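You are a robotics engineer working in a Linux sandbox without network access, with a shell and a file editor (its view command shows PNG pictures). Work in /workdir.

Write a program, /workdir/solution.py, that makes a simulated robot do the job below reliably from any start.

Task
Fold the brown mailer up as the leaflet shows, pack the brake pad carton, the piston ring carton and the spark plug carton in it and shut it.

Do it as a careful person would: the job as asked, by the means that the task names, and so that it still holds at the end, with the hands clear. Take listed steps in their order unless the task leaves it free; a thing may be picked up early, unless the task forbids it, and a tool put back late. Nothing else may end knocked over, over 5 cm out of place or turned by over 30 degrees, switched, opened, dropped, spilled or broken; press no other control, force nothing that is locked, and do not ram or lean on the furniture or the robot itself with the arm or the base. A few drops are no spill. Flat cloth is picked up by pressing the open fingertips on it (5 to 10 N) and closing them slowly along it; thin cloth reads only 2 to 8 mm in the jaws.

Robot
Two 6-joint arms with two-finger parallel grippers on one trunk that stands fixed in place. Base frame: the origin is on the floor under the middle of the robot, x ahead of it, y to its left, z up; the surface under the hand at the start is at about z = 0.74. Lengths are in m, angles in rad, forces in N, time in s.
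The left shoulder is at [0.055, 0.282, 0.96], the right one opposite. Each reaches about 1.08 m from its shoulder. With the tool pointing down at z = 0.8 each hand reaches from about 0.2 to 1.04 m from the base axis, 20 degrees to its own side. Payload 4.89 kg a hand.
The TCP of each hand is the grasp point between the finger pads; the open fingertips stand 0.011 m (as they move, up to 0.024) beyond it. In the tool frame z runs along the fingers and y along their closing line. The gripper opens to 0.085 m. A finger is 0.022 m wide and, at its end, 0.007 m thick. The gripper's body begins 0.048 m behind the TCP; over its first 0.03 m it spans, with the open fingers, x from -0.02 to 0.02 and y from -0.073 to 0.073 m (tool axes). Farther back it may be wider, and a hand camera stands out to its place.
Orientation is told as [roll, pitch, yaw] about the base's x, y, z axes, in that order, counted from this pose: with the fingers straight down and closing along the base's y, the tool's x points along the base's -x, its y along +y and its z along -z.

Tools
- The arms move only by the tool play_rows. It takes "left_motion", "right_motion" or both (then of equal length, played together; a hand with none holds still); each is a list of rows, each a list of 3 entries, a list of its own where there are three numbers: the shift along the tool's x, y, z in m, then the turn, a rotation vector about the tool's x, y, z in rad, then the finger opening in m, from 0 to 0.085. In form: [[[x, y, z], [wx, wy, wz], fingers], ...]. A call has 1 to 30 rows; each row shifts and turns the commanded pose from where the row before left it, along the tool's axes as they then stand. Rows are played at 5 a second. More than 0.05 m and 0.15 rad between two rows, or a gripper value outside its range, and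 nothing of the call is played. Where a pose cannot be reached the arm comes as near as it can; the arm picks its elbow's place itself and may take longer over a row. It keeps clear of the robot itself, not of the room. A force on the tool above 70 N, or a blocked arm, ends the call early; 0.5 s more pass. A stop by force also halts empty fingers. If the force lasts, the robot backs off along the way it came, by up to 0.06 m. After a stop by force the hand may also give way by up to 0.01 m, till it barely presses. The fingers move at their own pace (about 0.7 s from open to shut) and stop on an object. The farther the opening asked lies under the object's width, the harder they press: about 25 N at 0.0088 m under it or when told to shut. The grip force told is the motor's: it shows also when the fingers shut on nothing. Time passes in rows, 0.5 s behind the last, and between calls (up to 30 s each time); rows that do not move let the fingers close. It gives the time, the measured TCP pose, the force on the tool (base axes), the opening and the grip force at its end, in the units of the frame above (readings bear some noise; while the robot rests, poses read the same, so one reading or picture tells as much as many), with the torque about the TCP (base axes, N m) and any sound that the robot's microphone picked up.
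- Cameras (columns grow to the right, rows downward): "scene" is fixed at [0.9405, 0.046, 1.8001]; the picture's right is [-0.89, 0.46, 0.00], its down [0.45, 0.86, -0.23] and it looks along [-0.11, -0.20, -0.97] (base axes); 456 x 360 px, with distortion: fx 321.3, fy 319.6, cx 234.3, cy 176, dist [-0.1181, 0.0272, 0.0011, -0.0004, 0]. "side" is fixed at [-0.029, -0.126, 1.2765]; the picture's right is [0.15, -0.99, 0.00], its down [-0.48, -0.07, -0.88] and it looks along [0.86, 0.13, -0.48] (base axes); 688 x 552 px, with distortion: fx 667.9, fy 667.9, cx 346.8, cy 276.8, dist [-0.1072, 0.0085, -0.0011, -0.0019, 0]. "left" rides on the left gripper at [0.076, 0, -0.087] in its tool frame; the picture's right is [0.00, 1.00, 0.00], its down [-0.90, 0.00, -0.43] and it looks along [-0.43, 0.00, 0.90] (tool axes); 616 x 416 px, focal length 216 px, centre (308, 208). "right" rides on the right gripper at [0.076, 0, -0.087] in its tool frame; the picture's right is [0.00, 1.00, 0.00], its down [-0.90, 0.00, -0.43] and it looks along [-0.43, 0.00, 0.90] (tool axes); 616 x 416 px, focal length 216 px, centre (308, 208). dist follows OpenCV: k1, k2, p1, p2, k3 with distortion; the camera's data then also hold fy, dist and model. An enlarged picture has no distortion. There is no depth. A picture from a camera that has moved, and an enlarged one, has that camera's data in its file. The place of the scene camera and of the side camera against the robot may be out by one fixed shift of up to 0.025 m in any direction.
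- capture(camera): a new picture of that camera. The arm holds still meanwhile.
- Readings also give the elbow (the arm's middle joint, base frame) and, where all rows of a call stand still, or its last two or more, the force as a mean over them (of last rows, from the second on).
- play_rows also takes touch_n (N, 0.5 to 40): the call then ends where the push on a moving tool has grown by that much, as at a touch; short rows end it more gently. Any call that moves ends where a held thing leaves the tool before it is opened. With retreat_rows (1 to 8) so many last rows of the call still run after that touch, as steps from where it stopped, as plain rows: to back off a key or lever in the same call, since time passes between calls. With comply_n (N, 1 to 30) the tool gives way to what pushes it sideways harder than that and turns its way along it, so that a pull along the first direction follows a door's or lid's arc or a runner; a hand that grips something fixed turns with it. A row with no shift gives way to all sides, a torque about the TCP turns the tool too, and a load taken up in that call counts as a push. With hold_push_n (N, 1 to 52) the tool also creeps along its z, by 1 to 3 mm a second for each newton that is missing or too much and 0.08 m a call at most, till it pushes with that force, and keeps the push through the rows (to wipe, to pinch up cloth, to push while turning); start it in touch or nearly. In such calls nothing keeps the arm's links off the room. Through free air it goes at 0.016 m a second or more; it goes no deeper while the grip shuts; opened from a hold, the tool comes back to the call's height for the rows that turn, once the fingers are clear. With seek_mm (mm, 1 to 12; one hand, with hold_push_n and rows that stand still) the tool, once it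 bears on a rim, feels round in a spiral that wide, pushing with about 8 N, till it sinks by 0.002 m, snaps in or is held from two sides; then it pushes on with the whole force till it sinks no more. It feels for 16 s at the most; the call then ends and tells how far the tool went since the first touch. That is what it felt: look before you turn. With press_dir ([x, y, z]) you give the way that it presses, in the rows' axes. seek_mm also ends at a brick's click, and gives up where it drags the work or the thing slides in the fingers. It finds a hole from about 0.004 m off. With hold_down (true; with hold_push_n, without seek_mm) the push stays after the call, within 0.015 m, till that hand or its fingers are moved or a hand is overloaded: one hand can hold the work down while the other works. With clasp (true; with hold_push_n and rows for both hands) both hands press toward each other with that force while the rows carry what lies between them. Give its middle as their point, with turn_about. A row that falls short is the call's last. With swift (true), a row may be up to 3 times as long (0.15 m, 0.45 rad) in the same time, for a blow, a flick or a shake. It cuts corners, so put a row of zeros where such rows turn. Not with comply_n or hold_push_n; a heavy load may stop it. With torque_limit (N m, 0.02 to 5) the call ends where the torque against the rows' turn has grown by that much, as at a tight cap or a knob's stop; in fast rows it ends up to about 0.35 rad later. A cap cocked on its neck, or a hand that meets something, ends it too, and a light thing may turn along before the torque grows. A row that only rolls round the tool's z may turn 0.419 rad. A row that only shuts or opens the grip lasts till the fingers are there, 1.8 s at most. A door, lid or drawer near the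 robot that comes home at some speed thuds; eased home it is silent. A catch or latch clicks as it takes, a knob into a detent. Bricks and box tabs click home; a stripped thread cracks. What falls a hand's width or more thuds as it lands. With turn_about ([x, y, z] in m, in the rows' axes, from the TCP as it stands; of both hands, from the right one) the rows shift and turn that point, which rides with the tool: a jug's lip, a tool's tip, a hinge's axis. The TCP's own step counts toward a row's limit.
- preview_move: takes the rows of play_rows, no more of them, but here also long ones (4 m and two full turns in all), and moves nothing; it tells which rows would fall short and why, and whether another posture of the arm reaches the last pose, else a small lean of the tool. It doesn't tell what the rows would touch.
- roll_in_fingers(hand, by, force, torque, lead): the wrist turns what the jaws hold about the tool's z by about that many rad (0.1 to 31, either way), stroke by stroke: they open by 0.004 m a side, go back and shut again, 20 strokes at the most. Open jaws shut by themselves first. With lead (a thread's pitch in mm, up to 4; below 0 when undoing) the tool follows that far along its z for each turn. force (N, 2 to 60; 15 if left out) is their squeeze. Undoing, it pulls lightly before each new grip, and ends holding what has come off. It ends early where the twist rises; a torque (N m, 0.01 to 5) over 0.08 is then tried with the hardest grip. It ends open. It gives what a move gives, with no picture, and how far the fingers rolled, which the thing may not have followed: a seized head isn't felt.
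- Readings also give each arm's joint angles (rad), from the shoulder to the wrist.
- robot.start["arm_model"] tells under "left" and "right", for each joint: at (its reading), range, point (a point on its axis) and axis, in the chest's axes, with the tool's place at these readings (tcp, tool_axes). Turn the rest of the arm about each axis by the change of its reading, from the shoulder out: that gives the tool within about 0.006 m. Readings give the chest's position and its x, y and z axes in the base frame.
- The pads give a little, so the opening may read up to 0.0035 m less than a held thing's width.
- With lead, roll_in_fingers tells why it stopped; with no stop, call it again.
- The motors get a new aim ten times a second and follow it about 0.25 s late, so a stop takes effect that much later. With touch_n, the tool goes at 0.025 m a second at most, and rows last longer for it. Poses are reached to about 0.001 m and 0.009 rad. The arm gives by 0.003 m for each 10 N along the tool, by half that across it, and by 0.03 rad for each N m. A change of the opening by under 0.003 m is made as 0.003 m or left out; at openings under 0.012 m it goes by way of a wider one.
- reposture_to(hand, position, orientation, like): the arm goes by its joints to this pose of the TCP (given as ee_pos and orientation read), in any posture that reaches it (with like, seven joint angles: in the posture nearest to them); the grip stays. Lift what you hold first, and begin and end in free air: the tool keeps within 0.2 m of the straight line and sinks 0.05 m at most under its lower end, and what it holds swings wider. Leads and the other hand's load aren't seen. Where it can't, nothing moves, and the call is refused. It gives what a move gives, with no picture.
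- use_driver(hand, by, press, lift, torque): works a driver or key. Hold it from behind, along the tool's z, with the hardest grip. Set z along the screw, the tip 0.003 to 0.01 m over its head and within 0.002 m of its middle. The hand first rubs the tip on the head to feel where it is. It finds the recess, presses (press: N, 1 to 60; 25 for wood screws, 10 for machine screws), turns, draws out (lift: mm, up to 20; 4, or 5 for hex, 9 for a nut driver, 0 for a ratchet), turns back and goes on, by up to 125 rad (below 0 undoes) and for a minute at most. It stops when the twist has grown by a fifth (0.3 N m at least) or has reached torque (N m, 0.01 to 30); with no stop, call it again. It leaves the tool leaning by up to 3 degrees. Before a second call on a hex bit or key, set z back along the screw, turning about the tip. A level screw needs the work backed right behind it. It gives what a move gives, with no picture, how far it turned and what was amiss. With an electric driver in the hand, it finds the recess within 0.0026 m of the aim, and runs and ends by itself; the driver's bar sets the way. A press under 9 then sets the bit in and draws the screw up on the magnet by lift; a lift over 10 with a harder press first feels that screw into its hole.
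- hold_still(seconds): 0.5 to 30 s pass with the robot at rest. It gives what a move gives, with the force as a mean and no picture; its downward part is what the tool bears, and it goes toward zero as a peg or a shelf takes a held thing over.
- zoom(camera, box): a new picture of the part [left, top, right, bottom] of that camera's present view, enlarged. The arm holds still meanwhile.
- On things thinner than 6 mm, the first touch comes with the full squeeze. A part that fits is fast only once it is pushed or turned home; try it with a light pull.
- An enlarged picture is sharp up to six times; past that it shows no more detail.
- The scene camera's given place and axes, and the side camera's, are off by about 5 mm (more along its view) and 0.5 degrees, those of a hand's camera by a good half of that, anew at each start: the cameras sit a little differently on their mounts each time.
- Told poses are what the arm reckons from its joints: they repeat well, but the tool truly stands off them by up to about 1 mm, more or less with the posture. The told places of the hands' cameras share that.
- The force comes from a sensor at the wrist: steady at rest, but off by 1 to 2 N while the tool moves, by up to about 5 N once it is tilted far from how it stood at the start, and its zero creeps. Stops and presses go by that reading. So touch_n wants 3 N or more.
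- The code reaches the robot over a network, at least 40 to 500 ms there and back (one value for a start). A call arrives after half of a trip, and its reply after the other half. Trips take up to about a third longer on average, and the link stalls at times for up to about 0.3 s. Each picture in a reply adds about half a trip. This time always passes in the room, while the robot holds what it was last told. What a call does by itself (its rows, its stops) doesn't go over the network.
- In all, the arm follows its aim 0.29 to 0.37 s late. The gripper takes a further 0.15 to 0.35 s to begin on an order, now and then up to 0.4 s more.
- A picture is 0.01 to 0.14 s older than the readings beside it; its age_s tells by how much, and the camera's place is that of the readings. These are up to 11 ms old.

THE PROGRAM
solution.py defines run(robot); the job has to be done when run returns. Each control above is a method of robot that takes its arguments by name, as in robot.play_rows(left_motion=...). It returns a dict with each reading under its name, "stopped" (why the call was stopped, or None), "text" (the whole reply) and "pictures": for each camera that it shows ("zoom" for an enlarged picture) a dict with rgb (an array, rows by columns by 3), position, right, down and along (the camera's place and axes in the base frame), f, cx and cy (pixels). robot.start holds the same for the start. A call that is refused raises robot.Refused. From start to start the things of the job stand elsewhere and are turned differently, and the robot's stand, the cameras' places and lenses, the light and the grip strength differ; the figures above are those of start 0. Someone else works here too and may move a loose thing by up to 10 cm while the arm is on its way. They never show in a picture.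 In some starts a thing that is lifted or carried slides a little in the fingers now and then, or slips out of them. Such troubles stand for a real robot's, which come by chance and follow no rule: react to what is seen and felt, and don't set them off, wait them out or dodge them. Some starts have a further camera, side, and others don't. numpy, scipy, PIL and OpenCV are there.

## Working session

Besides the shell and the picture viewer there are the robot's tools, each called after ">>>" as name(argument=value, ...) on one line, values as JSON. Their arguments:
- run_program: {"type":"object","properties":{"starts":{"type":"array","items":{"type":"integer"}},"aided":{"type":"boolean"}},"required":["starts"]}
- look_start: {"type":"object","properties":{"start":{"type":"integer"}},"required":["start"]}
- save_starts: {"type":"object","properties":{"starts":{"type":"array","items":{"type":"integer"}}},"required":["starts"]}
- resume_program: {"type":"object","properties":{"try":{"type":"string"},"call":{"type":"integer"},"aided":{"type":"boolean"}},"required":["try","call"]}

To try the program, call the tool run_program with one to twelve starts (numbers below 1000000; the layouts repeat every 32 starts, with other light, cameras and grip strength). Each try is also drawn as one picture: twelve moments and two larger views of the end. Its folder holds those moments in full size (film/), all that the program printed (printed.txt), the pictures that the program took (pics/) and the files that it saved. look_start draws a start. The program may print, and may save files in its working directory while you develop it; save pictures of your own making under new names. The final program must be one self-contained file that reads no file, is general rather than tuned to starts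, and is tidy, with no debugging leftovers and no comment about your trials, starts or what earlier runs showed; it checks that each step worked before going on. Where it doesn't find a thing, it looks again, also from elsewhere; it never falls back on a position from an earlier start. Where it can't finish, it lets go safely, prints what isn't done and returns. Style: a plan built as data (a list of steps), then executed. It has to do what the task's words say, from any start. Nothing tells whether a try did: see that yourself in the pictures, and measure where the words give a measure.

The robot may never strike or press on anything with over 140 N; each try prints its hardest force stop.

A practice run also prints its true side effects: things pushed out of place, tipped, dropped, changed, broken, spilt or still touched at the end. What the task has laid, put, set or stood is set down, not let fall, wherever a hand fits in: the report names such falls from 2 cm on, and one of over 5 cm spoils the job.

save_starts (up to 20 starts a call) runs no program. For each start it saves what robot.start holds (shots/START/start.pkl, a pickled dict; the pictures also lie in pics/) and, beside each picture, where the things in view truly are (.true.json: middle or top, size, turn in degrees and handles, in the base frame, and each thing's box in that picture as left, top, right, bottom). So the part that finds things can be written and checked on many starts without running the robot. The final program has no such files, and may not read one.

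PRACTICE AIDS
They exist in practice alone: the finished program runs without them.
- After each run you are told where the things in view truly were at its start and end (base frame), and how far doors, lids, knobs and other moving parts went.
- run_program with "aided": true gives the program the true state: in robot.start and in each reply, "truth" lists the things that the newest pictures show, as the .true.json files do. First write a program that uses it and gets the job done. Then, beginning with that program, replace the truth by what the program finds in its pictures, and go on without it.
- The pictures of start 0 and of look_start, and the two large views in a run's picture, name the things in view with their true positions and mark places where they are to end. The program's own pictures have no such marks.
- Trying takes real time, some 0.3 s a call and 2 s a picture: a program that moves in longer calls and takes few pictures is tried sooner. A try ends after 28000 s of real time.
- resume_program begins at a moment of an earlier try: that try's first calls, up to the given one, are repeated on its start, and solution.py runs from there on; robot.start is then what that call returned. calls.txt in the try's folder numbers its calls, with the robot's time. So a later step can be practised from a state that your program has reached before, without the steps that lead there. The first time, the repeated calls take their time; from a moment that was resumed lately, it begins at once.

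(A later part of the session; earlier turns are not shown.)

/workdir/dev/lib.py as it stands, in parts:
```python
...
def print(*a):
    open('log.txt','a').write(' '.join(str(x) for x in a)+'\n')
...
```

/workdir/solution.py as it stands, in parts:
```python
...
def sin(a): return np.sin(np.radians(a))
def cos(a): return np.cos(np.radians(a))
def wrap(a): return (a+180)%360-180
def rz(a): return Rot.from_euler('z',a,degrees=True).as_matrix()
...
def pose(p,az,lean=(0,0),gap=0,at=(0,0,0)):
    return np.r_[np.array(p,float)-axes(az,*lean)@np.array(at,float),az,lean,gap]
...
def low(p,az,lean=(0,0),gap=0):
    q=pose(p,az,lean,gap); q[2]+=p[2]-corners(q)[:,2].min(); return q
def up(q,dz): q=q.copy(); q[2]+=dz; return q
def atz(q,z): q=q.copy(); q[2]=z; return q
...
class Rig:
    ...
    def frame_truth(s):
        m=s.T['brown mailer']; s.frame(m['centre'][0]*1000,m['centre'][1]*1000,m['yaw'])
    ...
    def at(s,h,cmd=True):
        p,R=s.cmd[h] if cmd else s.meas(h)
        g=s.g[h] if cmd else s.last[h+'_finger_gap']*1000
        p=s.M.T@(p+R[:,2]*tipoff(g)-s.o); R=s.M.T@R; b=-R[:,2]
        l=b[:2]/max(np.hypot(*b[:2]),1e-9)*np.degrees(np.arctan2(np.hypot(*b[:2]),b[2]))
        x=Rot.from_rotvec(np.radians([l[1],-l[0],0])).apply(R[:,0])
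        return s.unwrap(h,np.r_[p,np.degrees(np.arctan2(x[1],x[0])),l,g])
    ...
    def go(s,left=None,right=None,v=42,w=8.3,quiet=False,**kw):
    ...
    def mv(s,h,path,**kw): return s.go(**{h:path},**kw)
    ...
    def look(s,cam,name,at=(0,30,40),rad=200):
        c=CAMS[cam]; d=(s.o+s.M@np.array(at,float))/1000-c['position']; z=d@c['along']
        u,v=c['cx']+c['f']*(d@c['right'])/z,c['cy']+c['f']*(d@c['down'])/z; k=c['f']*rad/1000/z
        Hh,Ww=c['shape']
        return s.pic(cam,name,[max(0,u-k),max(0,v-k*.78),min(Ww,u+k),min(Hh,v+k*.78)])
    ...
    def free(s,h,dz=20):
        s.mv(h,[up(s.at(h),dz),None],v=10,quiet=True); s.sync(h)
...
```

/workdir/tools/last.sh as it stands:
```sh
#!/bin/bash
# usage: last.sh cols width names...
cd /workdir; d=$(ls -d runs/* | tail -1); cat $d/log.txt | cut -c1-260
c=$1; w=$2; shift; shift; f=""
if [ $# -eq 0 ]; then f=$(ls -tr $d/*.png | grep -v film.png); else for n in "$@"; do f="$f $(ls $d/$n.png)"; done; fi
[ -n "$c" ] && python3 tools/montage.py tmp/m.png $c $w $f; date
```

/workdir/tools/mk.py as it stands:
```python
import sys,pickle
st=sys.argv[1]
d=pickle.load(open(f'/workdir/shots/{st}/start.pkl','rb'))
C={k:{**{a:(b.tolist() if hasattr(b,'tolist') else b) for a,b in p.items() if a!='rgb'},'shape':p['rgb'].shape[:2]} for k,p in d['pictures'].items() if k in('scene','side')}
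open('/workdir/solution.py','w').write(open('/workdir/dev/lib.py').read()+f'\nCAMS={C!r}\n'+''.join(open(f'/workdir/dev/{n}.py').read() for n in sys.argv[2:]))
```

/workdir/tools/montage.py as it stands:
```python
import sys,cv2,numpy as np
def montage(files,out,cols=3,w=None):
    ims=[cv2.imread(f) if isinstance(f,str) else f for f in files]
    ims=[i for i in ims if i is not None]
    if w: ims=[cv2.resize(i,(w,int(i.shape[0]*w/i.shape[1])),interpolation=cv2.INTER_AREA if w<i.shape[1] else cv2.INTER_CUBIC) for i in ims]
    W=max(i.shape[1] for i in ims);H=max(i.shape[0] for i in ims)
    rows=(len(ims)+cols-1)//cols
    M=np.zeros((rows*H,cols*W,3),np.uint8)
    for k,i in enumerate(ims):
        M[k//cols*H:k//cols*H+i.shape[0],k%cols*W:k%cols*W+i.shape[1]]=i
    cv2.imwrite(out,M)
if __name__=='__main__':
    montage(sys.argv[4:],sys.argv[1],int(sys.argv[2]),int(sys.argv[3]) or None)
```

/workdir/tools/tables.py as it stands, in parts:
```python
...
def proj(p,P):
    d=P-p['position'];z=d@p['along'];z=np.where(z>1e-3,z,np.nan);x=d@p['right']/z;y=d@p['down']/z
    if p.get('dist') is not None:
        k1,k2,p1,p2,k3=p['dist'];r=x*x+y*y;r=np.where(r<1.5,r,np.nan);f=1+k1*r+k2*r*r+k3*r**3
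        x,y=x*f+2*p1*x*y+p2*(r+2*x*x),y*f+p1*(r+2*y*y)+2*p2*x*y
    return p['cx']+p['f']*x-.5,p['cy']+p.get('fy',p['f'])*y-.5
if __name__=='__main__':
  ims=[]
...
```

View /workdir/tmp/m.png

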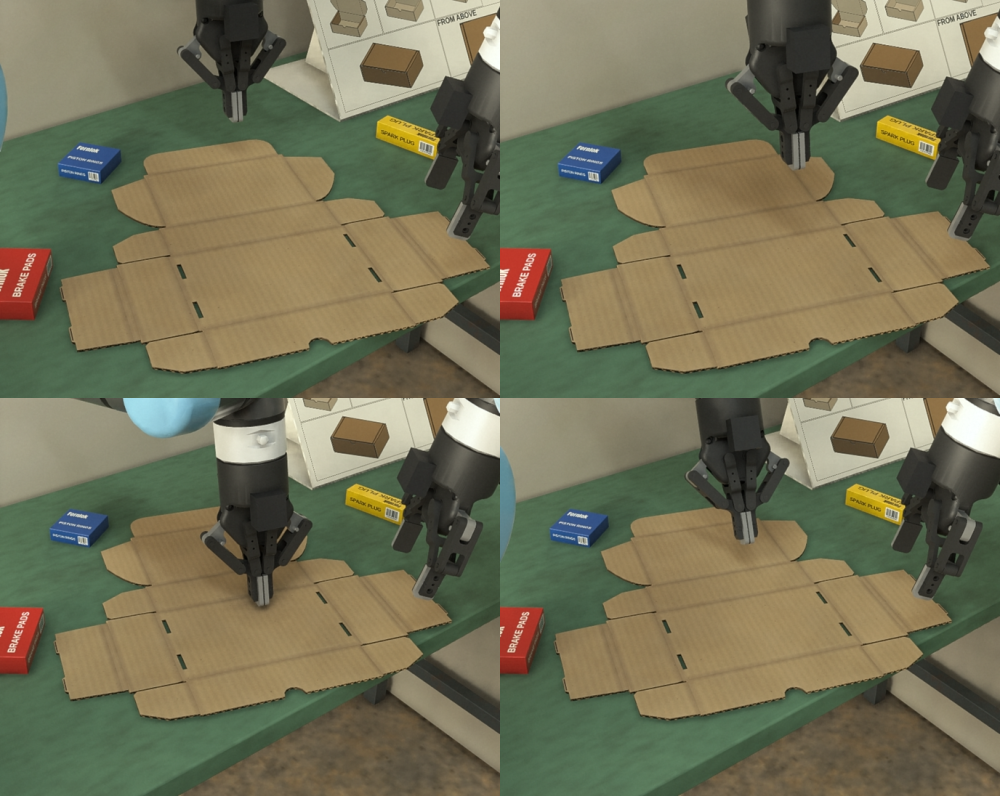

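```bash
cd /workdir && python3 -c "
import pickle,numpy as np
np.set_printoptions(precision=4,suppress=True)
d=pickle.load(open('shots/0/start.pkl','rb'))
print([k for k in d if k not in('pictures',)])
for h in('left','right'):
    m=d['arm_model'][h]
    print(h,{k:v for k,v in m.items() if k!='joints'})
    for j in m['joints']: print(j)
for s in range(0,32,4):
    d=pickle.load(open(f'shots/{s}/start.pkl','rb')); print(s,d['chest position'],d['arm_model']['left']['joints'][0]['point'],d['left_ee_pos'],d['right_ee_pos'])
"; cat runs/014_start0/calls.txt | cut -c1-200 | head -12
```

```text
['stopped', 'text', 'time', 'left_ee_pos', 'left_orientation', 'left_contact_force', 'left_ft_torque', 'left_finger_gap', 'left_finger_force', 'left_joint angles', 'left_elbow', 'right_ee_pos', 'right_orientation', 'right_contact_force', 'right_ft_torque', 'right_finger_gap', 'right_finger_force', 'right_joint angles', 'right_elbow', 'chest position', 'chest axes', 'arm_model']
left {'at': [0.03543, 0.2789, 0.0, 1.68285, 1.96158, 1.5708, 0.03508], 'range': [[-2.96706, 2.96706], [-1.65806, 1.95477], [0.0, 0.0], [0.03491, 2.86234], [-1.15192, 4.76475], [-2.96706, 2.96706], [-3.05433, 3.05433]], 'point': [[0.06, 0.42, 0.0], [0.0551, 0.2821, 0.0], [0.0551, 0.2821, 0.0], [0.1767, 0.4089, 0.4086], [0.5389, 0.396, 0.2592], [0.5344, 0.2691, 0.2592], [0.6343, 0.2656, 0.1592]], 'axis': [[0.0, 0.0, -1.0], [0.0354, 0.9994, 0.0], [0.0, 0.0, 0.0], [0.0354, 0.9994, 0.0], [-0.0354, -0.9994, 0.0], [0.9994, -0.0354, 0.0], [0.0, 0.0, 1.0]], 'slides': [False, False, False, False, False, False, False], 'tcp': [0.6343, 0.2656, 0.0172], 'tool_axes': [[-1.0, 0.0004, 0.0], [0.0004, 1.0, 0.0], [0.0, 0.0, -1.0]]}
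1 5.1 s play_rows
2 7.1 s play_rows
3 10.1 s play_rows
4 11.7 s play_rows
5 15.1 s play_rows
6 17.2 s play_rows
7 18.6 s play_rows
8 21.7 s play_rows
9 23.7 s play_rows
10 25.8 s play_rows
11 27.9 s play_rows
12 30.6 s play_rowsTraceback (most recent call last):
  File "<string>", line 9, in <module>
    for j in m['joints']: print(j)
             ~^^^^^^^^^^
KeyError: 'joints'
```

```bash
cd /workdir && cat > tools/truth.py <<'EOF'
import json,glob
def truth(s):
    T={}
    for f in glob.glob(f'/workdir/shots/{s}/pics/*.true.json'):
        for t in json.load(open(f))['things']: T[t['name']]=t
    return T
EOF
python3 -c "
import sys;sys.path[:0]=['tools']
import pickle,numpy as np
from truth import truth
d=pickle.load(open('shots/0/start.pkl','rb'));print(d['arm_model']['right'])
for s in range(32):
    T=truth(s);d=pickle.load(open(f'shots/{s}/start.pkl','rb'))
    f=lambda n:'(%4d,%4d,%4d)'%(707*(T[n]['centre'][0]-T[n]['centre'][1]),707*(T[n]['centre'][0]+T[n]['centre'][1]),(T[n]['yaw']+45+180)%360-180) if n in T else None
    print(s,f('brown mailer'),f('brake pad carton'),f('piston ring carton'),f('spark plug carton'),d['chest position'][2],d['arm_model']['left']['point'][0][:2],'side' in d['pictures'])
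"
```

```text
{'at': [-0.01449, 0.40998, 0.0, 1.45456, 1.86419, 1.57132, -0.01361], 'range': [[-2.96706, 2.96706], [-1.65806, 1.95477], [0.0, 0.0], [0.03491, 2.86234], [-1.15192, 4.76475], [-2.96706, 2.96706], [-3.05433, 3.05433]], 'point': [[0.06, -0.42, 0.0], [0.062, -0.282, 0.0], [0.062, -0.282, 0.0], [0.2295, -0.4155, 0.3898], [0.6046, -0.4209, 0.2763], [0.6065, -0.2939, 0.2763], [0.7065, -0.2955, 0.1763]], 'axis': [[0.0, 0.0, 1.0], [0.0146, 0.9999, 0.0], [0.0, 0.0, 0.0], [0.0146, 0.9999, 0.0], [-0.0146, -0.9999, 0.0], [-0.9999, 0.0146, 0.0003], [-0.0003, -0.0005, -1.0]], 'slides': [False, False, False, False, False, False, False], 'tcp': [0.7064, -0.2955, 0.0342], 'tool_axes': [[-1.0, 0.001, 0.0003], [0.001, 1.0, -0.0005], [-0.0003, -0.0005, -1.0]]}
0 ( 509, 409, -19) ( 291, 547,  52) ( 460, 715, -55) ( 818, 528, 102) 0.96 [0.06, 0.42] True
1 ( 612, 349,  12) ( 318, 541,  54) ( 509, 676,  97) ( 956, 447,-100) 0.9601 [0.06, 0.42] True
2 ( 580, 513, 103) ( 364, 690,   5) ( 207, 547,-157) ( 878, 473, 155) 0.9599 [0.06, 0.42] True
3 ( 665, 434,  21) ( 327, 463,-164) ( 446, 715,-141) ( 931, 373, -73) 0.9601 [0.06, 0.42] True
4 ( 580, 314,  -2) ( 263, 402,-149) ( 441, 623,-159) ( 792, 424, -10) 0.9599 [0.06, 0.42] True
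5 ( 521, 540,  25) ( 241, 409, 138) ( 236, 612, 106) ( 844, 405, 115) 0.9599 [0.06, 0.42] True
6 ( 607, 419,-145) ( 408, 660, 142) ( 371, 416,  82) ( 933, 389, -11) 0.96 [0.06, 0.42] True
7 ( 552, 436, -27) ( 317, 550,  97) ( 294, 405, 120) ( 931, 397,  42) 0.9599 [0.06, 0.42] True
8 ( 578, 513,  -7) ( 325, 400, -25) ( 356, 671, 133) ( 967, 432, 162) 0.96 [0.06, 0.42] True
9 ( 605, 488,  22) ( 240, 489, -34) ( 302, 647,-132) ( 867, 465, 175) 0.9599 [0.06, 0.42] True
10 ( 629, 371,   7) ( 390, 668,-143) ( 427, 555,  68) ( 839, 506,  -3) 0.9598 [0.06, 0.42] True
11 ( 583, 351, -19) ( 306, 442,-144) ( 295, 319, 161) ( 885, 302,-130) 0.96 [0.06, 0.42] True
12 ( 518, 470,  -6) ( 282, 682, -75) ( 263, 567,-159) ( 897, 480,   1) 0.96 [0.06, 0.42] True
13 ( 577, 511,   0) ( 272, 518, -43) ( 355, 686,  69) ( 924, 433, -48) 0.96 [0.06, 0.42] True
14 ( 610, 440,  20) ( 327, 526,   7) ( 371, 612, -39) ( 919, 428,  24) 0.9601 [0.06, 0.42] True
15 ( 581, 497,  16) ( 323, 623,-133) ( 235, 451,  21) ( 854, 453, -61) 0.9599 [0.06, 0.42] True
16 ( 564, 427,  12) ( 320, 565, 124) ( 289, 667,   6) ( 892, 424, -16) 0.9599 [0.06, 0.42] True
17 ( 533, 489, -15) ( 262, 547,  79) ( 330, 655, 120) ( 957, 482, -91) 0.9602 [0.06, 0.42] True
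18 ( 494, 503, -18) ( 304, 665, 121) ( 277, 375, -45) ( 799, 362,  -7) 0.9599 [0.06, 0.42] True
19 ( 533, 365, -15) ( 366, 586, -28) ( 272, 483,  30) ( 798, 404, 166) 0.96 [0.06, 0.42] True
20 ( 575, 405, -62) ( 332, 522, 153) ( 290, 417,-148) ( 992, 482,-173) 0.9597 [0.06, 0.42] True
21 ( 554, 440,-126) ( 361, 512, -32) ( 463, 644,-156) ( 875, 486,-117) 0.96 [0.06, 0.42] True
22 ( 584, 375,  18) ( 295, 378,-108) ( 353, 554, -90) ( 926, 410,  34) 0.9603 [0.06, 0.42] True
23 ( 725, 431,  35) ( 326, 514, -29) ( 411, 626,-114) ( 977, 398,  72) 0.9599 [0.06, 0.42] True
24 ( 632, 518, 128) ( 264, 435,-172) ( 306, 660,  27) ( 871, 441, -59) 0.9599 [0.06, 0.42] True
25 ( 632, 398, -36) ( 365, 415, -27) ( 354, 596,  40) ( 935, 379,  80) 0.9601 [0.06, 0.42] True
26 ( 655, 325,   2) ( 455, 526, -97) ( 404, 407, 110) ( 853, 477,-167) 0.96 [0.06, 0.42] True
27 ( 523, 526,-116) ( 330, 444,  98) ( 388, 709, 146) (1020, 422, 126) 0.9599 [0.06, 0.42] True
28 ( 574, 535, 129) ( 270, 476, 138) ( 249, 583, -70) ( 800, 530,  67) 0.96 [0.06, 0.42] True
29 ( 622, 414, -15) ( 300, 417, -28) ( 470, 629, -30) ( 894, 436,  79) 0.9599 [0.06, 0.42] True
30 ( 610, 477,  -7) ( 243, 637, -46) ( 428, 766,  40) ( 891, 559, -88) 0.96 [0.06, 0.42] True
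31 ( 570, 381,  -1) ( 199, 313,-149) ( 377, 530, -78) ( 805, 479, 129) 0.9601 [0.06, 0.42] True
```

```bash
cd /workdir && cat > tools/tables2.py <<'EOF'
import sys;sys.path[:0]=['tools']
import numpy as np,cv2,pickle
from montage import montage
from tables import proj
ims=[]
for s in range(32):
    d=pickle.load(open(f'shots/{s}/start.pkl','rb'));p=d['pictures']['scene']
    U,V=np.meshgrid(np.arange(.08,1.08,.004),np.arange(.92,.12,-.004))
    X=(U+V)*.7071;Y=(V-U)*.7071
    u,v=proj(p,np.dstack([X,Y,X*0+.74]))
    im=cv2.remap(p['rgb'][:,:,::-1].copy(),np.nan_to_num(u,nan=-9).astype('f'),np.nan_to_num(v,nan=-9).astype('f'),cv2.INTER_LINEAR)
    cv2.drawMarker(im,(int((.47-.08)/.004),int((.92-.4)/.004)),(255,255,0),markerSize=8);cv2.putText(im,str(s),(10,20),0,.7,(0,255,255),2);ims.append(im)
montage(ims,'tmp/m.png',6,250)
EOF
python3 tools/tables2.py
```

```text
(no output)
```

View /workdir/tmp/m.png

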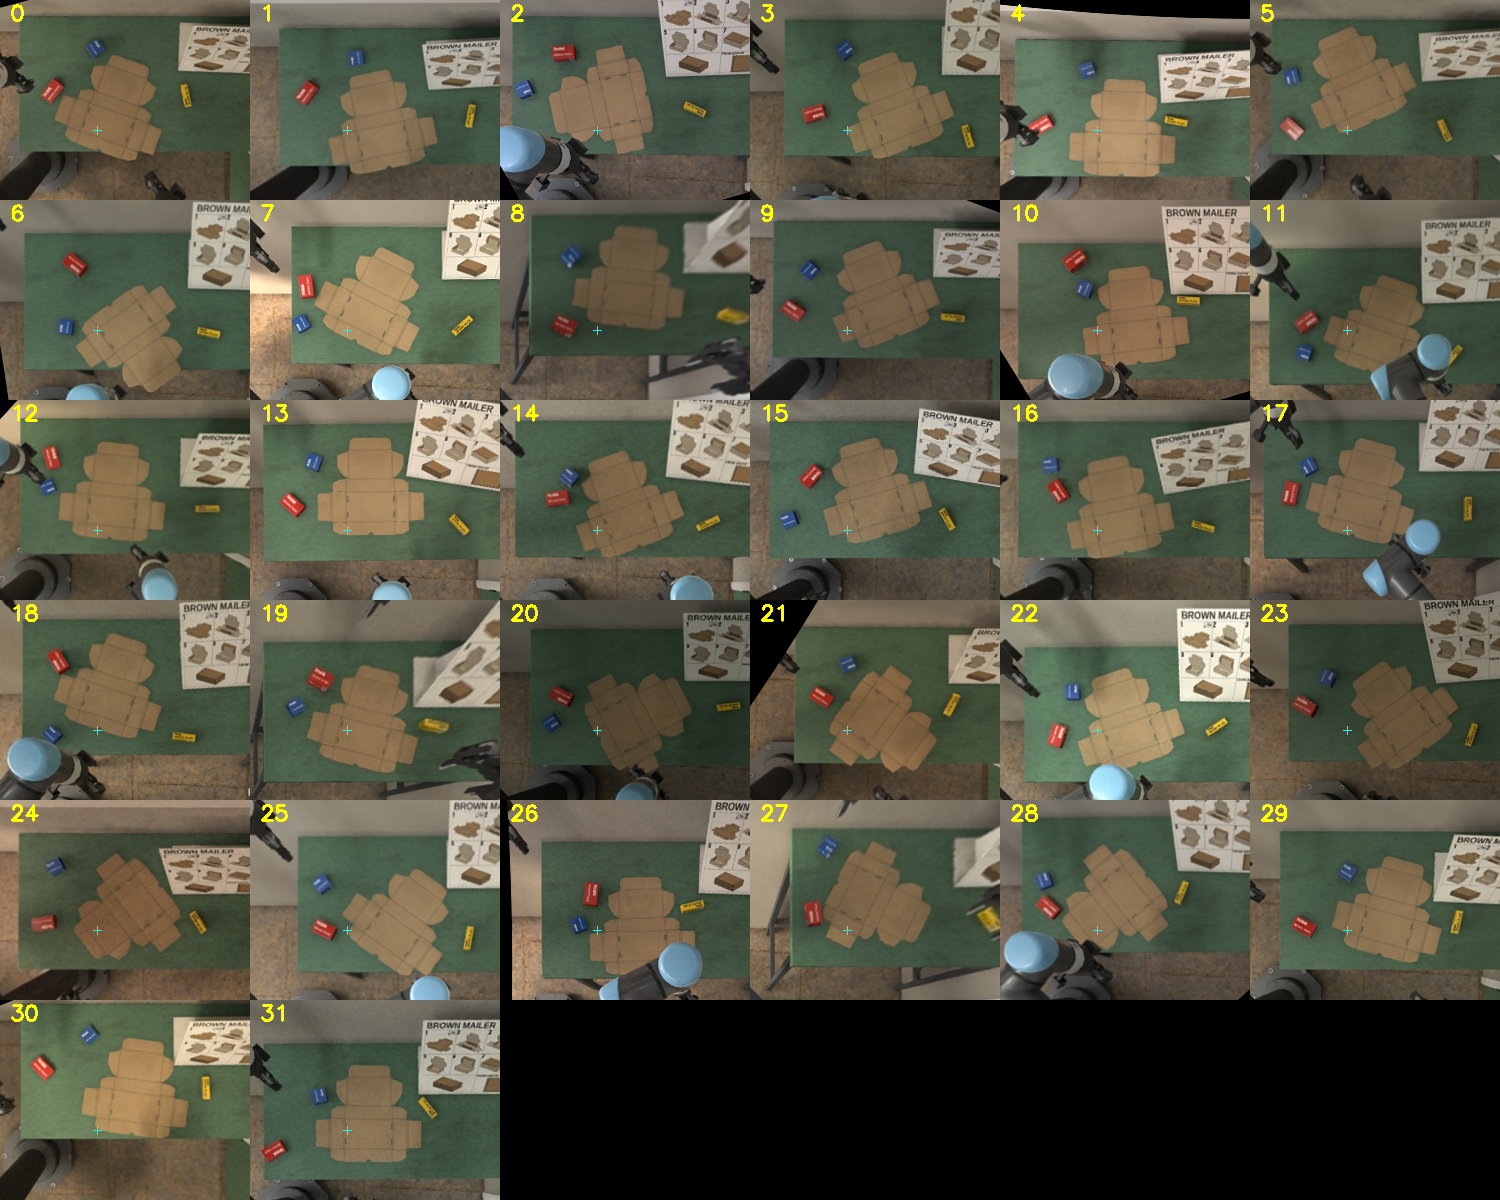

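```bash
cd /workdir && python3 tools/montage.py tmp/m.png 3 400 $(for s in 31 4 16 10 12 13; do echo shots/$s/pics/000_side.png; done)
```

```text
(no output)
```

View /workdir/tmp/m.png

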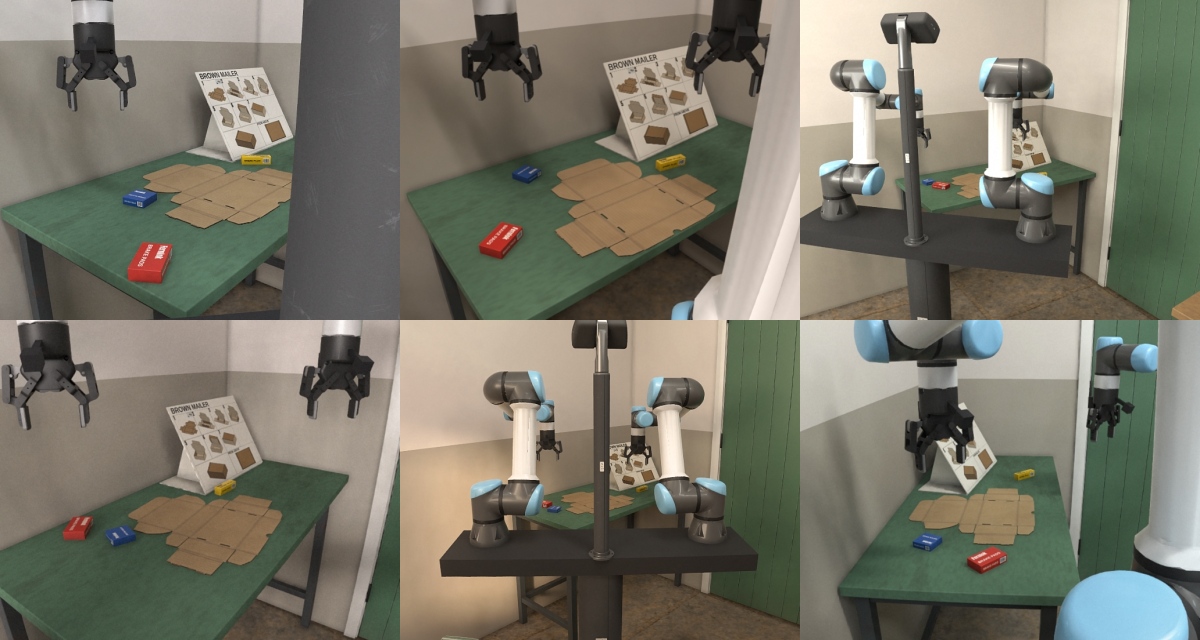

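```bash
cd /workdir && cat > tools/fake.py <<'EOF'
"""dry run of solution.py: reach, joint 7, hand-hand clearance, wall clearance.  usage: fake.py START [U V yaw]"""
import sys,os,pickle,numpy as np,copy
sys.path[:0]=['/workdir/tools','/workdir']
from truth import truth
from scipy.spatial.transform import Rotation as Rot
from scipy.spatial import cKDTree
R0=np.diag([-1.,1,-1])
def tipoff(g): return float(np.interp(g,[0,10,20,30,40,50,60,70,80,85],[24.3,24.2,23.7,22.9,21.7,20.1,18.1,15.7,12.7,11]))
def ik(h,p,R):
    s=1 if h=='left' else -1; B=np.array([60,420*s,960.]); W=p-242*R[:,2]; d=W-B
    a=np.arctan2(d[1],d[0])+s*np.arcsin(134/np.hypot(*d[:2])); f=np.array([np.cos(a),np.sin(a),0]); l=s*np.array([-f[1],f[0],0])
    w=np.cross(R[:,2],l)*s; w/=np.linalg.norm(w); W1=W-100*w+134*l; r=(W1-B)@f; z=W1[2]-B[2]; D=np.hypot(r,z)
    e=np.arctan2(z,r)+np.arccos(np.clip((425**2+D*D-392**2)/(850*D),-1,1)); E=B+425*(f*np.cos(e)+[0,0,np.sin(e)])
    q7=np.degrees(np.arctan2(np.cross(-w,R[:,0])@R[:,2],-w@R[:,0]))
    caps=[(E,W1,40),(W1+10*l,W1-134*l,42),(W-130*w,W,42),(W-20*R[:,2],W+110*R[:,2],40)]
    return 817-D,q7,caps
def box(x,y,h,d=6):
    g=np.stack(np.meshgrid(*[np.linspace(a,b,max(2,int(abs(b-a)/d)+1)) for a,b in(x,y,h)]),-1).reshape(-1,3); return g
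_G={}
def grip(g):
    g=round(g/5)*5
    if g not in _G:
        o=24.3-tipoff(g); P=[]
        for s in(-1,1):
            P+=[box((-11,11),(s*g/2,s*(g/2+6.5)),(0,37),4),box((-7,7),(s*g/2,s*(g/2+12.5)),(6,42),4),box((-13,13),(s*g/2,s*(g/2+31)),(43,55))]
            a=np.array([g/2+25,50]); b=np.array([np.interp(g,[0,40,85],[55,60,60]),np.interp(g,[0,40,85],[86,93,96])])
            for t in np.linspace(0,1,9):
                c=a+(b-a)*t; P.append(box((-16,16),(s*(c[0]-6),s*(c[0]+6)),(c[1]-6,c[1]+6)))
                c=np.array([g/2+7,45])*(1-t)+t*np.array([13,100-o]); P.append(box((-19,19),(s*(c[0]-5),s*(c[0]+5)),(c[1]-4,c[1]+4)))
        P+=[box((-15,15),(-35,35),(72-o,125-o)),box((63,96),(-12,12),(106-o,138-o)),box((-53,-33),(-15,15),(106-o,143-o)),box((37,63),(-5,5),(130-o,148-o))]
        t=np.linspace(0,6.28,30); P+=[np.c_[37.5*np.cos(t),37.5*np.sin(t),t*0+z-o] for z in range(124,170,6)]
        P=np.vstack(P); P[:,2]=tipoff(g)-P[:,2]; _G[g]=P
    return _G[g]
def capp(c): return np.vstack([np.c_[np.linspace(a,b,14),np.full(14,r)] for a,b,r in c])
class Fake:
    class Refused(Exception): pass
    def __init__(s,st,pose=None):
        s.start=pickle.load(open(f'/workdir/shots/{st}/start.pkl','rb')); s.T=truth(st); s.start['truth']=copy.deepcopy(list(s.T.values())); s.pose=pose
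        if pose and os.environ.get('ATPOSE'): s.reply0(); s.start['truth']=list(s.T.values())
        s.P={h:[np.array(s.start[h+'_ee_pos'])*1000,Rot.from_euler('xyz',s.start[h+'_orientation']).as_matrix()@R0,85] for h in('left','right')}; s.t=0; s.n=0
    def reply0(s):
        if s.pose: U,V,y=s.pose; s.T['brown mailer'].update(centre=[(U+V)*.0007071,(V-U)*.0007071,.741],yaw=y-45)
    def reply(s,stop=None):
        s.reply0(); r=dict(s.start); r.update(text='time',stopped=stop,time=s.t,truth=list(s.T.values()))
        for h,(p,R,g) in s.P.items(): r[h+'_ee_pos']=list(p/1000); r[h+'_orientation']=list(Rot.from_matrix(R@R0).as_euler('xyz')); r[h+'_finger_gap']=g/1000
        return r
    def play_rows(s,left_motion=None,right_motion=None,**kw):
        M={h:m for h,m in(('left',left_motion),('right',right_motion)) if m}; s.n+=1; worst=[999,0,999,0,999]; stop=None
        for i in range(len(next(iter(M.values())))):
            s.t+=.2; C={}; G={}
            for h in s.P:
                p,R,g=s.P[h]
                if h in M:
                    d,w,g=M[h][i]; assert np.linalg.norm(d)<=.05 and np.linalg.norm(w)<=.15 or kw.get('swift'),(d,w)
                    p=p+R@np.array(d)*1000; R=R@Rot.from_rotvec(w).as_matrix(); g*=1000; s.P[h]=[p,R,g]
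                m,q7,c=ik(h,p,R); C[h]=capp(c); G[h]=p+grip(g)@R.T
                if h in M:
                    worst[0]=min(worst[0],m); worst[1]=max(worst[1],abs(q7)); worst[3]=max(worst[3],(C[h]@[.7071,.7071,0,1]).max(),(G[h]@[.7071,.7071,0]).max())
                    worst[4]=min(worst[4],G[h][grip(g)[:,2]<tipoff(g)-15,2].min()-740,(C[h][:,2]-C[h][:,3]).min()-740)
                    if 'touch_n' in kw and G[h][:,2].min()<740.3: stop='touch'
            d=cKDTree(G['left']).query(G['right'])[0].min()
            for a,b in(('left','right'),('right','left')): d=min(d,(cKDTree(G[a]).query(C[b][:,:3])[0]-C[b][:,3]).min())
            d=min(d,(np.linalg.norm(C['left'][:,None,:3]-C['right'][None,:,:3],axis=2)-C['left'][:,None,3]-C['right'][None,:,3]).min()); worst[2]=min(worst[2],d)
            if stop: break
        s.t+=.8; f=sys._getframe(1); names=[]
        while f: names.append(f.f_code.co_name+':'+str(f.f_lineno)); f=f.f_back
        name=[n for n in names if n.split(':')[0] not in('go','mv','hold','free','<module>')][0]
        bad=worst[0]<25 or worst[1]>165 or worst[2]<30 or worst[3]>(s.pose[1]+440 if s.pose else 800) or worst[4]<5
        if bad or os.environ.get('ALL'): print(f'#{s.n} t{s.t:.0f} {name} reach {worst[0]:.0f} q7 {worst[1]:.0f} hands {worst[2]:.0f} V {worst[3]:.0f} table {worst[4]:.0f}')
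        return s.reply(stop)
    def capture(s,camera): s.n+=1; r=s.reply(); r['pictures']={camera:s.start['pictures'].get(camera,s.start['pictures']['left'])}; return r
    def zoom(s,camera,box): return s.capture(camera)
    def hold_still(s,seconds): s.n+=1; return s.reply()
if __name__=='__main__':
    import solution; os.chdir('/workdir/tmp'); open('log.txt','w')
    f=Fake(int(sys.argv[1]),[float(a) for a in sys.argv[2:5]]); solution.run(f); print('calls',f.n,'time',round(f.t))
EOF
cat > dev/s1.py <<'EOF'
def drag(g,h,U,V,yaw,az=-90):
    q=low([0,20,5],az,(0,0),85)
    g.mv(h,[up(q,80),q]); g.hold(h,15)
    o=g.M.T@(np.array([(U+V)*.7071,(V-U)*.7071,740])-g.o); d=wrap(yaw-45-g.yaw)
    q=g.at(h); q[:3]=rz(d)@q[:3]+o; q[3]+=d
    g.mv(h,[q,None],v=15,w=5,hold_push_n=8)
    g.free(h); g.frame_truth()
def front_wall(g):
    X=28
    def W(y,z,lean): return pose([X,y,z],-90,(0,-lean),0,[-11,0,0])
    hold=low([0,8,5],90,(0,25),85)
    g.go(left=[up(hold,40),None,hold],right=[W(-200,100,0),W(-125,40,0),W(-118,2,0)])
    g.hold('left',35)
    g.go(right=W(-118,-5,0),v=1,touch_n=3,quiet=True)
    z=g.at('right')[2]+.1
    def arc(a,r): return W(-59-r*cos(a),z+r*sin(a),np.clip((a-5)*1.3,0,40))
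    g.go(right=[arc(0,45),None,None],v=4)
    g.go(right=[arc(a,45) for a in range(2,11,2)]+[arc(a,45) for a in range(13,26,3)]+[arc(a,45) for a in range(30,46,5)]+[None]*2,v=4)
    def fl(a): return W(-59-45*cos(a)-1.5*sin(a),1.5+45*sin(a)-1.5*cos(a),40)
    g.go(right=[fl(x) for x in (60,75,90,105,120,130,140)]+[None,None],v=12)
    g.go(right=[fl(x) for x in (120,100,80,60)]+[W(-110,90,30)],v=25)
    g.free('left')
def back_wall(g):
    X=-50
    def W(y,z,lean): return pose([X,y,z],90,(0,lean),0,[-11,0,0])
    hold=low([-20,25,5],-90,(0,-20),85)
    g.go(left=[atz(g.at('left'),50),W(282,50,0),None,W(281,2,0)],right=[None,atz(g.at('right'),90),up(hold,80),hold])
    g.hold('right',35)
    g.go(left=W(281,-5,0),v=1,touch_n=3,quiet=True)
    z=g.at('left')[2]+.1
    def arc(a,r): return W(59+r*cos(a),z+r*sin(a),np.clip((a-3)*.7,0,25))
    r=210
    g.go(left=[arc(0,r),None,None,None],v=4)
    g.go(left=[arc(a,r) for a in (.5,1,1.5,2,3,4,5)]+[None]*2,v=8)
    g.go(left=[arc(a,r) for a in (7,9,12,15)]+[None]*2,v=12)
    g.look('side','a',(0,100,50),260)
    g.go(left=[arc(a,r) for a in (20,25,30)]+[None]*2,v=20)
    g.go(left=[arc(a,r-(a-30)/4) for a in (35,40,50,60)]+[None]*2,v=20)
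    g.go(left=[arc(a,200) for a in (70,80,90)]+[None]*2,v=20)
    g.look('side','b',(0,100,50),260)
    g.go(left=[arc(a,200) for a in (75,60,45)]+[arc(40,225)],v=30)
    g.free('right')
    hold=low([178,0,5],0,(20,0),85)
    g.go(right=[atz(g.at('right'),70),up(hold,65),hold])
    g.hold('right',35)
    X=30
    g.go(left=[arc(35,225),arc(38,205)]+[arc(a,200) for a in (45,60,75,88)]+[None]*2,v=25)
    def fl(a,r=45): return W(59+r*cos(a)+1.5*sin(a),1.5+r*sin(a)-1.5*cos(a),28)
    g.go(left=[fl(88,120),None],v=20)
    g.go(left=[fl(88),None],v=20)
    g.go(left=[fl(x) for x in (105,120,130,140)]+[None,None],v=8)
    g.look('side','c',(0,30,50),260)
    g.go(left=[fl(x) for x in (120,100,85)]+[W(130,60,28)],v=15)
    g.look('side','d',(0,30,50),260)
    g.free('right')
EOF
cat > dev/e6.py <<'EOF'
def run(robot):
    g=Rig(robot); g.frame_truth()
    drag(g,'left',550,351,0,az=90)
    front_wall(g); g.frame_truth()
    back_wall(g)
EOF
python3 tools/mk.py 4 s1 e6; python3 tools/fake.py 4 550 351 0
```

```text
#10 t24 front_wall:160 reach 455 q7 46 hands 30 V 326 table 30
#20 t43 back_wall:177 reach 79 q7 126 hands 198 V 795 table 83
#21 t46 back_wall:178 reach 71 q7 127 hands 131 V 799 table 127
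#24 t51 back_wall:181 reach 62 q7 128 hands 73 V 809 table 147
#28 t62 back_wall:187 reach -5 q7 127 hands 145 V 818 table 132
calls 35 time 72
```

```bash
cd /workdir && sed -i 's/np.clip((a-3)\*.7,0,25)/np.clip((a-3)*.45,0,25)/' dev/s1.py && python3 tools/mk.py 4 s1 e6; python3 tools/fake.py 4 550 351 0
```

```text
#10 t24 front_wall:160 reach 455 q7 46 hands 30 V 326 table 30
#28 t62 back_wall:187 reach 8 q7 123 hands 145 V 788 table 136
calls 35 time 72
```

>>> run_program(starts=[4], aided=true)

```text
start 4: the program ran to its end; ended at 90 s after 36 calls; force stops 0; side effects: none; picture: runs/015_start4/film.png
truly, at the start (base frame, m): brown mailer middle [0.633, -0.188, 0.741], turned -47.0 degrees; brake pad carton middle [0.471, 0.099, 0.751], turned 166.0 degrees; brown mailer inside top [0.636, -0.185, 0.743], turned -47.0 degrees; piston ring carton middle [0.753, 0.129, 0.749], turned 156.0 degrees; spark plug carton middle [0.861, -0.26, 0.752], turned -55.0 degrees; brown mailer left back ear middle [0.611, -0.043, 0.741], turned to 0.0 degrees (shut 90.0, open 0.0); brown mailer left inner wall middle [0.507, -0.054, 0.741], turned to 0.0 degrees (shut 90.0, open 0.0); brown mailer left lid wing middle [0.684, 0.007, 0.741], turned to 0.0 degrees (shut 90.0, open 0.0); brown mailer front wall middle [0.571, -0.247, 0.741], turned to 0.0 degrees (shut 90.0, open 0.0); brown mailer left wall top middle [0.527, -0.076, 0.741], turned to 0.0 degrees (shut 90.0, open 0.0); brown mailer left outer wall middle [0.547, -0.097, 0.741], turned to -0.0 degrees (shut 90.0, open 0.0); brown mailer right front ear middle [0.655, -0.334, 0.741], turned to -0.0 degrees (shut 90.0, open 0.0); brown mailer left front ear middle [0.489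, -0.158, 0.741], turned to -0.0 degrees (shut 90.0, open 0.0); brown mailer right outer wall middle [0.719, -0.279, 0.741], turned to -0.0 degrees (shut 90.0, open 0.0); brown mailer right wall top middle [0.74, -0.301, 0.741], turned to 0.0 degrees (shut 90.0, open 0.0); brown mailer lid middle [0.756, -0.072, 0.741], turned to -0.0 degrees (shut 90.0, open 0.0)
truly, at the end (base frame, m): brown mailer middle [0.645, -0.16, 0.742], turned -45.0 degrees; brake pad carton middle [0.471, 0.099, 0.751], turned 166.0 degrees; brown mailer inside top [0.647, -0.157, 0.743], turned -45.0 degrees; piston ring carton middle [0.753, 0.129, 0.749], turned 156.0 degrees; spark plug carton middle [0.861, -0.26, 0.752], turned -55.0 degrees; brown mailer right inner wall middle [0.776, -0.289, 0.742], turned to 0.2 degrees (shut 90.0, open 0.0); brown mailer right wall top middle [0.755, -0.268, 0.742], turned to -0.2 degrees (shut 90.0, open 0.0); brown mailer right outer wall middle [0.734, -0.247, 0.742], turned to 0.0 degrees (shut 90.0, open 0.0); brown mailer lid middle [0.763, -0.039, 0.742], turned to -0.0 degrees (shut 90.0, open 0.0); brown mailer right front ear middle [0.683, -0.293, 0.765], turned to -0.1 degrees (shut 90.0, open 0.0); brown mailer back wall middle [0.705, -0.098, 0.742], turned to 0.0 degrees (shut 90.0, open 0.0); brown mailer right lid wing middle [0.84, -0.112, 0.742], turned to 0.0 degrees (shut 90.0, open 0.0); brown mailer right back ear middle [0.79, -0.184, 0.742], turned to 0.2 degrees (shut 90.0, open 0.0); brown mailer tuck flap middle [0.82, 0.018, 0.742], turned to 0.0 degrees (shut 90.0, open 0.0); brown mailer left lid wing middle [0.689, 0.037, 0.742], turned to 0.1 degrees (shut 90.0, open 0.0); brown mailer left back ear middle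 [0.618, -0.015, 0.742], turned to 0.4 degrees (shut 90.0, open 0.0)
truly, parts that move: brown mailer left back ear turns from 90 (shut) to 0 (open) degrees: 0 at the start, 0 to 0.4 on the way, 0.4 at the end; brown mailer left inner wall turns from 90 (shut) to 0 (open) degrees: 0 at the start, 0 to 0 on the way, 0 at the end; brown mailer left lid wing turns from 90 (shut) to 0 (open) degrees: 0 at the start, 0 to 0.1 on the way, 0.1 at the end; brown mailer front wall turns from 90 (shut) to 0 (open) degrees: 0 at the start, 0 to 134 on the way, 69.4 at the end; brown mailer left wall top turns from 90 (shut) to 0 (open) degrees: 0 at the start, 0 to 0 on the way, -0 at the end; brown mailer left outer wall turns from 90 (shut) to 0 (open) degrees: -0 at the start, -0 to 0.3 on the way, 0 at the end; brown mailer right front ear turns from 90 (shut) to 0 (open) degrees: -0 at the start, -0.1 to 0.2 on the way, -0.1 at the end; brown mailer left front ear turns from 90 (shut) to 0 (open) degrees: -0 at the start, -0.1 to 0.3 on the way, -0.1 at the end
```

```bash
cd /workdir && tools/last.sh 2 500
```

```text
frame 633.0 -188.0 -47.0
#1 t5 L -0,19,5.0 F -0,0,1 g85 | @(0,0,1) 0
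#2 t7 L 0,19,2.3 F -5,-0,14 g86 | 
#3 t9 L -32,54,2.3 F 2,-3,7 g86 | @(-14,24,1) 2
frame 641.0 -161.0 -45.0
#5 t14 L 0,8,10.3 F -2,-0,0 g85 R 28,-128,2.4 F 0,-1,0 g0 | @(0,0,2) 0
#6 t16 L 1,8,6.3 F -9,-4,33 g86 | @(0,0,1) 0
   >> ["stopped in row 5 (right hand): the force on the tool changed by as much as was asked; the commanded pose now lies on the row's line, as far "]
#8 t20 R 28,-120,-0.4 F 1,-16,4 g0 ERR0,-5,0 | @(1,2,1) 0
#9 t24 R 28,-104,26.6 F 4,-19,7 g0 ERR0,-4,2 | F=39 @(1,4,1) 1
#10 t27 R 27,-34,25.7 F 2,-6,5 g0 | F=134
#11 t30 R 28,-119,83.9 F 1,-3,1 g0 | F=69
frame 644.0 -159.0 -45.0
   >> ['the left forearm leant on something, up to 36 N', 'stops so far: 1', 'stopped in row 10 (left hand): the arm was blocked (forearm on something outside); the commanded pose is now the measured one']
#13 t34 L -46,276,50.1 F -0,-0,0 g0 R 28,-122,92.0 F 1,-2,1 g46 ERR1,5,-9 | @(0,0,2) 0
   >> ['the left forearm leant on something, up to 11 N', 'stops so far: 1']
#14 t37 R 29,-129,67.6 F 1,-3,2 g85 | 
   >> ['the left forearm leant on something, up to 47 N', 'hardest press of base, trunk or arm so far: 47 N', 'stops so far: 1']
   >> ['the left forearm leant on something, up to 74 N', 'hardest press of base, trunk or arm so far: 70 N', 'stops so far: 2', 'stopped in row 20 (left hand): the arm was blocked (forearm on something outside); the commanded pose is now the measured one']
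   >> ['hardest press of base, trunk or arm so far: 70 N', 'stops so far: 2']
#17 t52 L -50,280,14.4 F -0,-0,0 g0 | 
   >> ['hardest press of base, trunk or arm so far: 70 N', 'stops so far: 2']
#18 t54 L -50,279,32.1 F -0,-0,0 g0 | 
   >> ['the left forearm leant on something, up to 50 N', 'hardest press of base, trunk or arm so far: 70 N', 'stops so far: 3', 'stopped in row 5 (left hand): the arm was blocked (forearm on something outside); the commanded pose is now the measured one']
#19 t56 L -50,268,48.5 F -1,-0,0 g0 | 
  pic a 
   >> ['the left forearm leant on something, up to 60 N', 'hardest press of base, trunk or arm so far: 70 N', 'stops so far: 4', 'stopped in row 3 (left hand): the arm was blocked; the commanded pose is now the measured one']
#21 t58 L -50,260,53.8 F -1,0,-0 g0 | 
   >> ['the left forearm leant on something, up to 58 N', 'hardest press of base, trunk or arm so far: 70 N', 'stops so far: 5', 'stopped in row 3 (left hand): the arm was blocked (forearm on something outside); the commanded pose is now the measured one']
#22 t60 L -51,255,59.3 F -0,-0,0 g0 | 
   >> ['hardest press of base, trunk or arm so far: 70 N', 'stops so far: 5']
#23 t64 L -50,69,210.1 F -1,0,1 g0 | 
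  pic b 
   >> ['the left forearm leant on something, up to 27 N', 'hardest press of base, trunk or arm so far: 70 N', 'stops so far: 6', 'stopped in row 6 (left hand): the arm was blocked (forearm on something outside); the commanded pose is now the measured one']
#25 t66 L -50,173,178.7 F -1,-0,0 g0 | 
   >> ['the left forearm leant on something, up to 7 N', 'hardest press of base, trunk or arm so far: 70 N', 'stops so far: 6']
   >> ['the left forearm leant on something, up to 8 N', 'hardest press of base, trunk or arm so far: 70 N', 'stops so far: 6']
#27 t73 R 178,0,8.8 F -1,-1,1 g85 | 
   >> ['the left forearm leant on something, up to 5 N', 'hardest press of base, trunk or arm so far: 70 N', 'stops so far: 6']
#28 t75 R 178,-0,5.6 F -10,-8,37 g86 | 
   >> ['the left forearm leant on something, up to 42 N', 'hardest press of base, trunk or arm so far: 70 N', 'stops so far: 7', 'stopped in row 2 (left hand): the arm was blocked; the commanded pose is now the measured one']
#29 t76 L -45,175,179.7 F -1,0,0 g0 | @(1,-1,1) 0
   >> ['the left forearm leant on something, up to 11 N', 'hardest press of base, trunk or arm so far: 70 N', 'stops so far: 7']
#30 t79 L 30,76,114.8 F -2,-0,0 g0 | @(1,0,1) 0
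   >> ['hardest press of base, trunk or arm so far: 70 N', 'stops so far: 7']
#31 t81 L 30,73,39.7 F -1,-0,0 g0 | 
   >> ['hardest press of base, trunk or arm so far: 70 N', 'stops so far: 7']
#32 t84 L 30,36,24.9 F -1,0,1 g0 | 
  pic c 
   >> ['hardest press of base, trunk or arm so far: 70 N', 'stops so far: 7']
#34 t88 L 30,141,53.5 F -1,-0,1 g0 | 
  pic d 
   >> ['hardest press of base, trunk or arm so far: 70 N', 'stops so far: 7']
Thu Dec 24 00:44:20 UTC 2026
```

View /workdir/tmp/m.png

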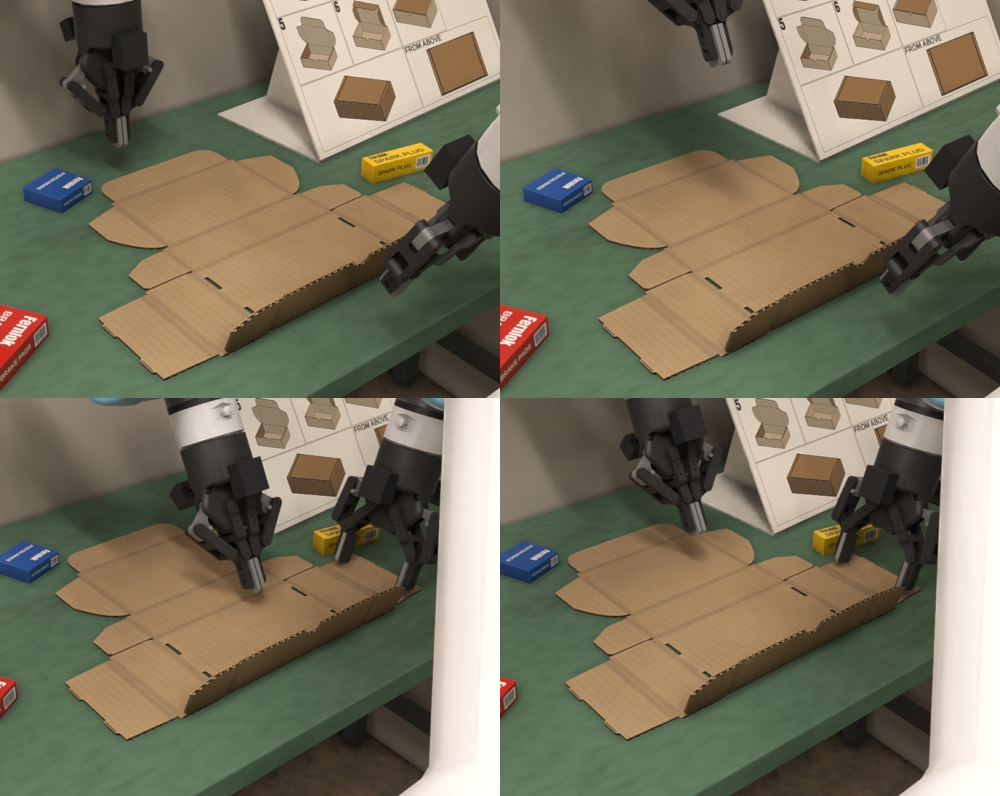

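```bash
cd /workdir && ls runs/015_start4/film; python3 -c "
import cv2
a=cv2.imread('runs/015_start4/film.png');print(a.shape)"
```

```text
00_0s.png
01_7s.png
02_20s.png
03_27s.png
04_34s.png
05_49s.png
06_54s.png
07_66s.png
08_73s.png
09_79s.png
10_90s.png
11_90s.png
(1000, 1280, 3)
```

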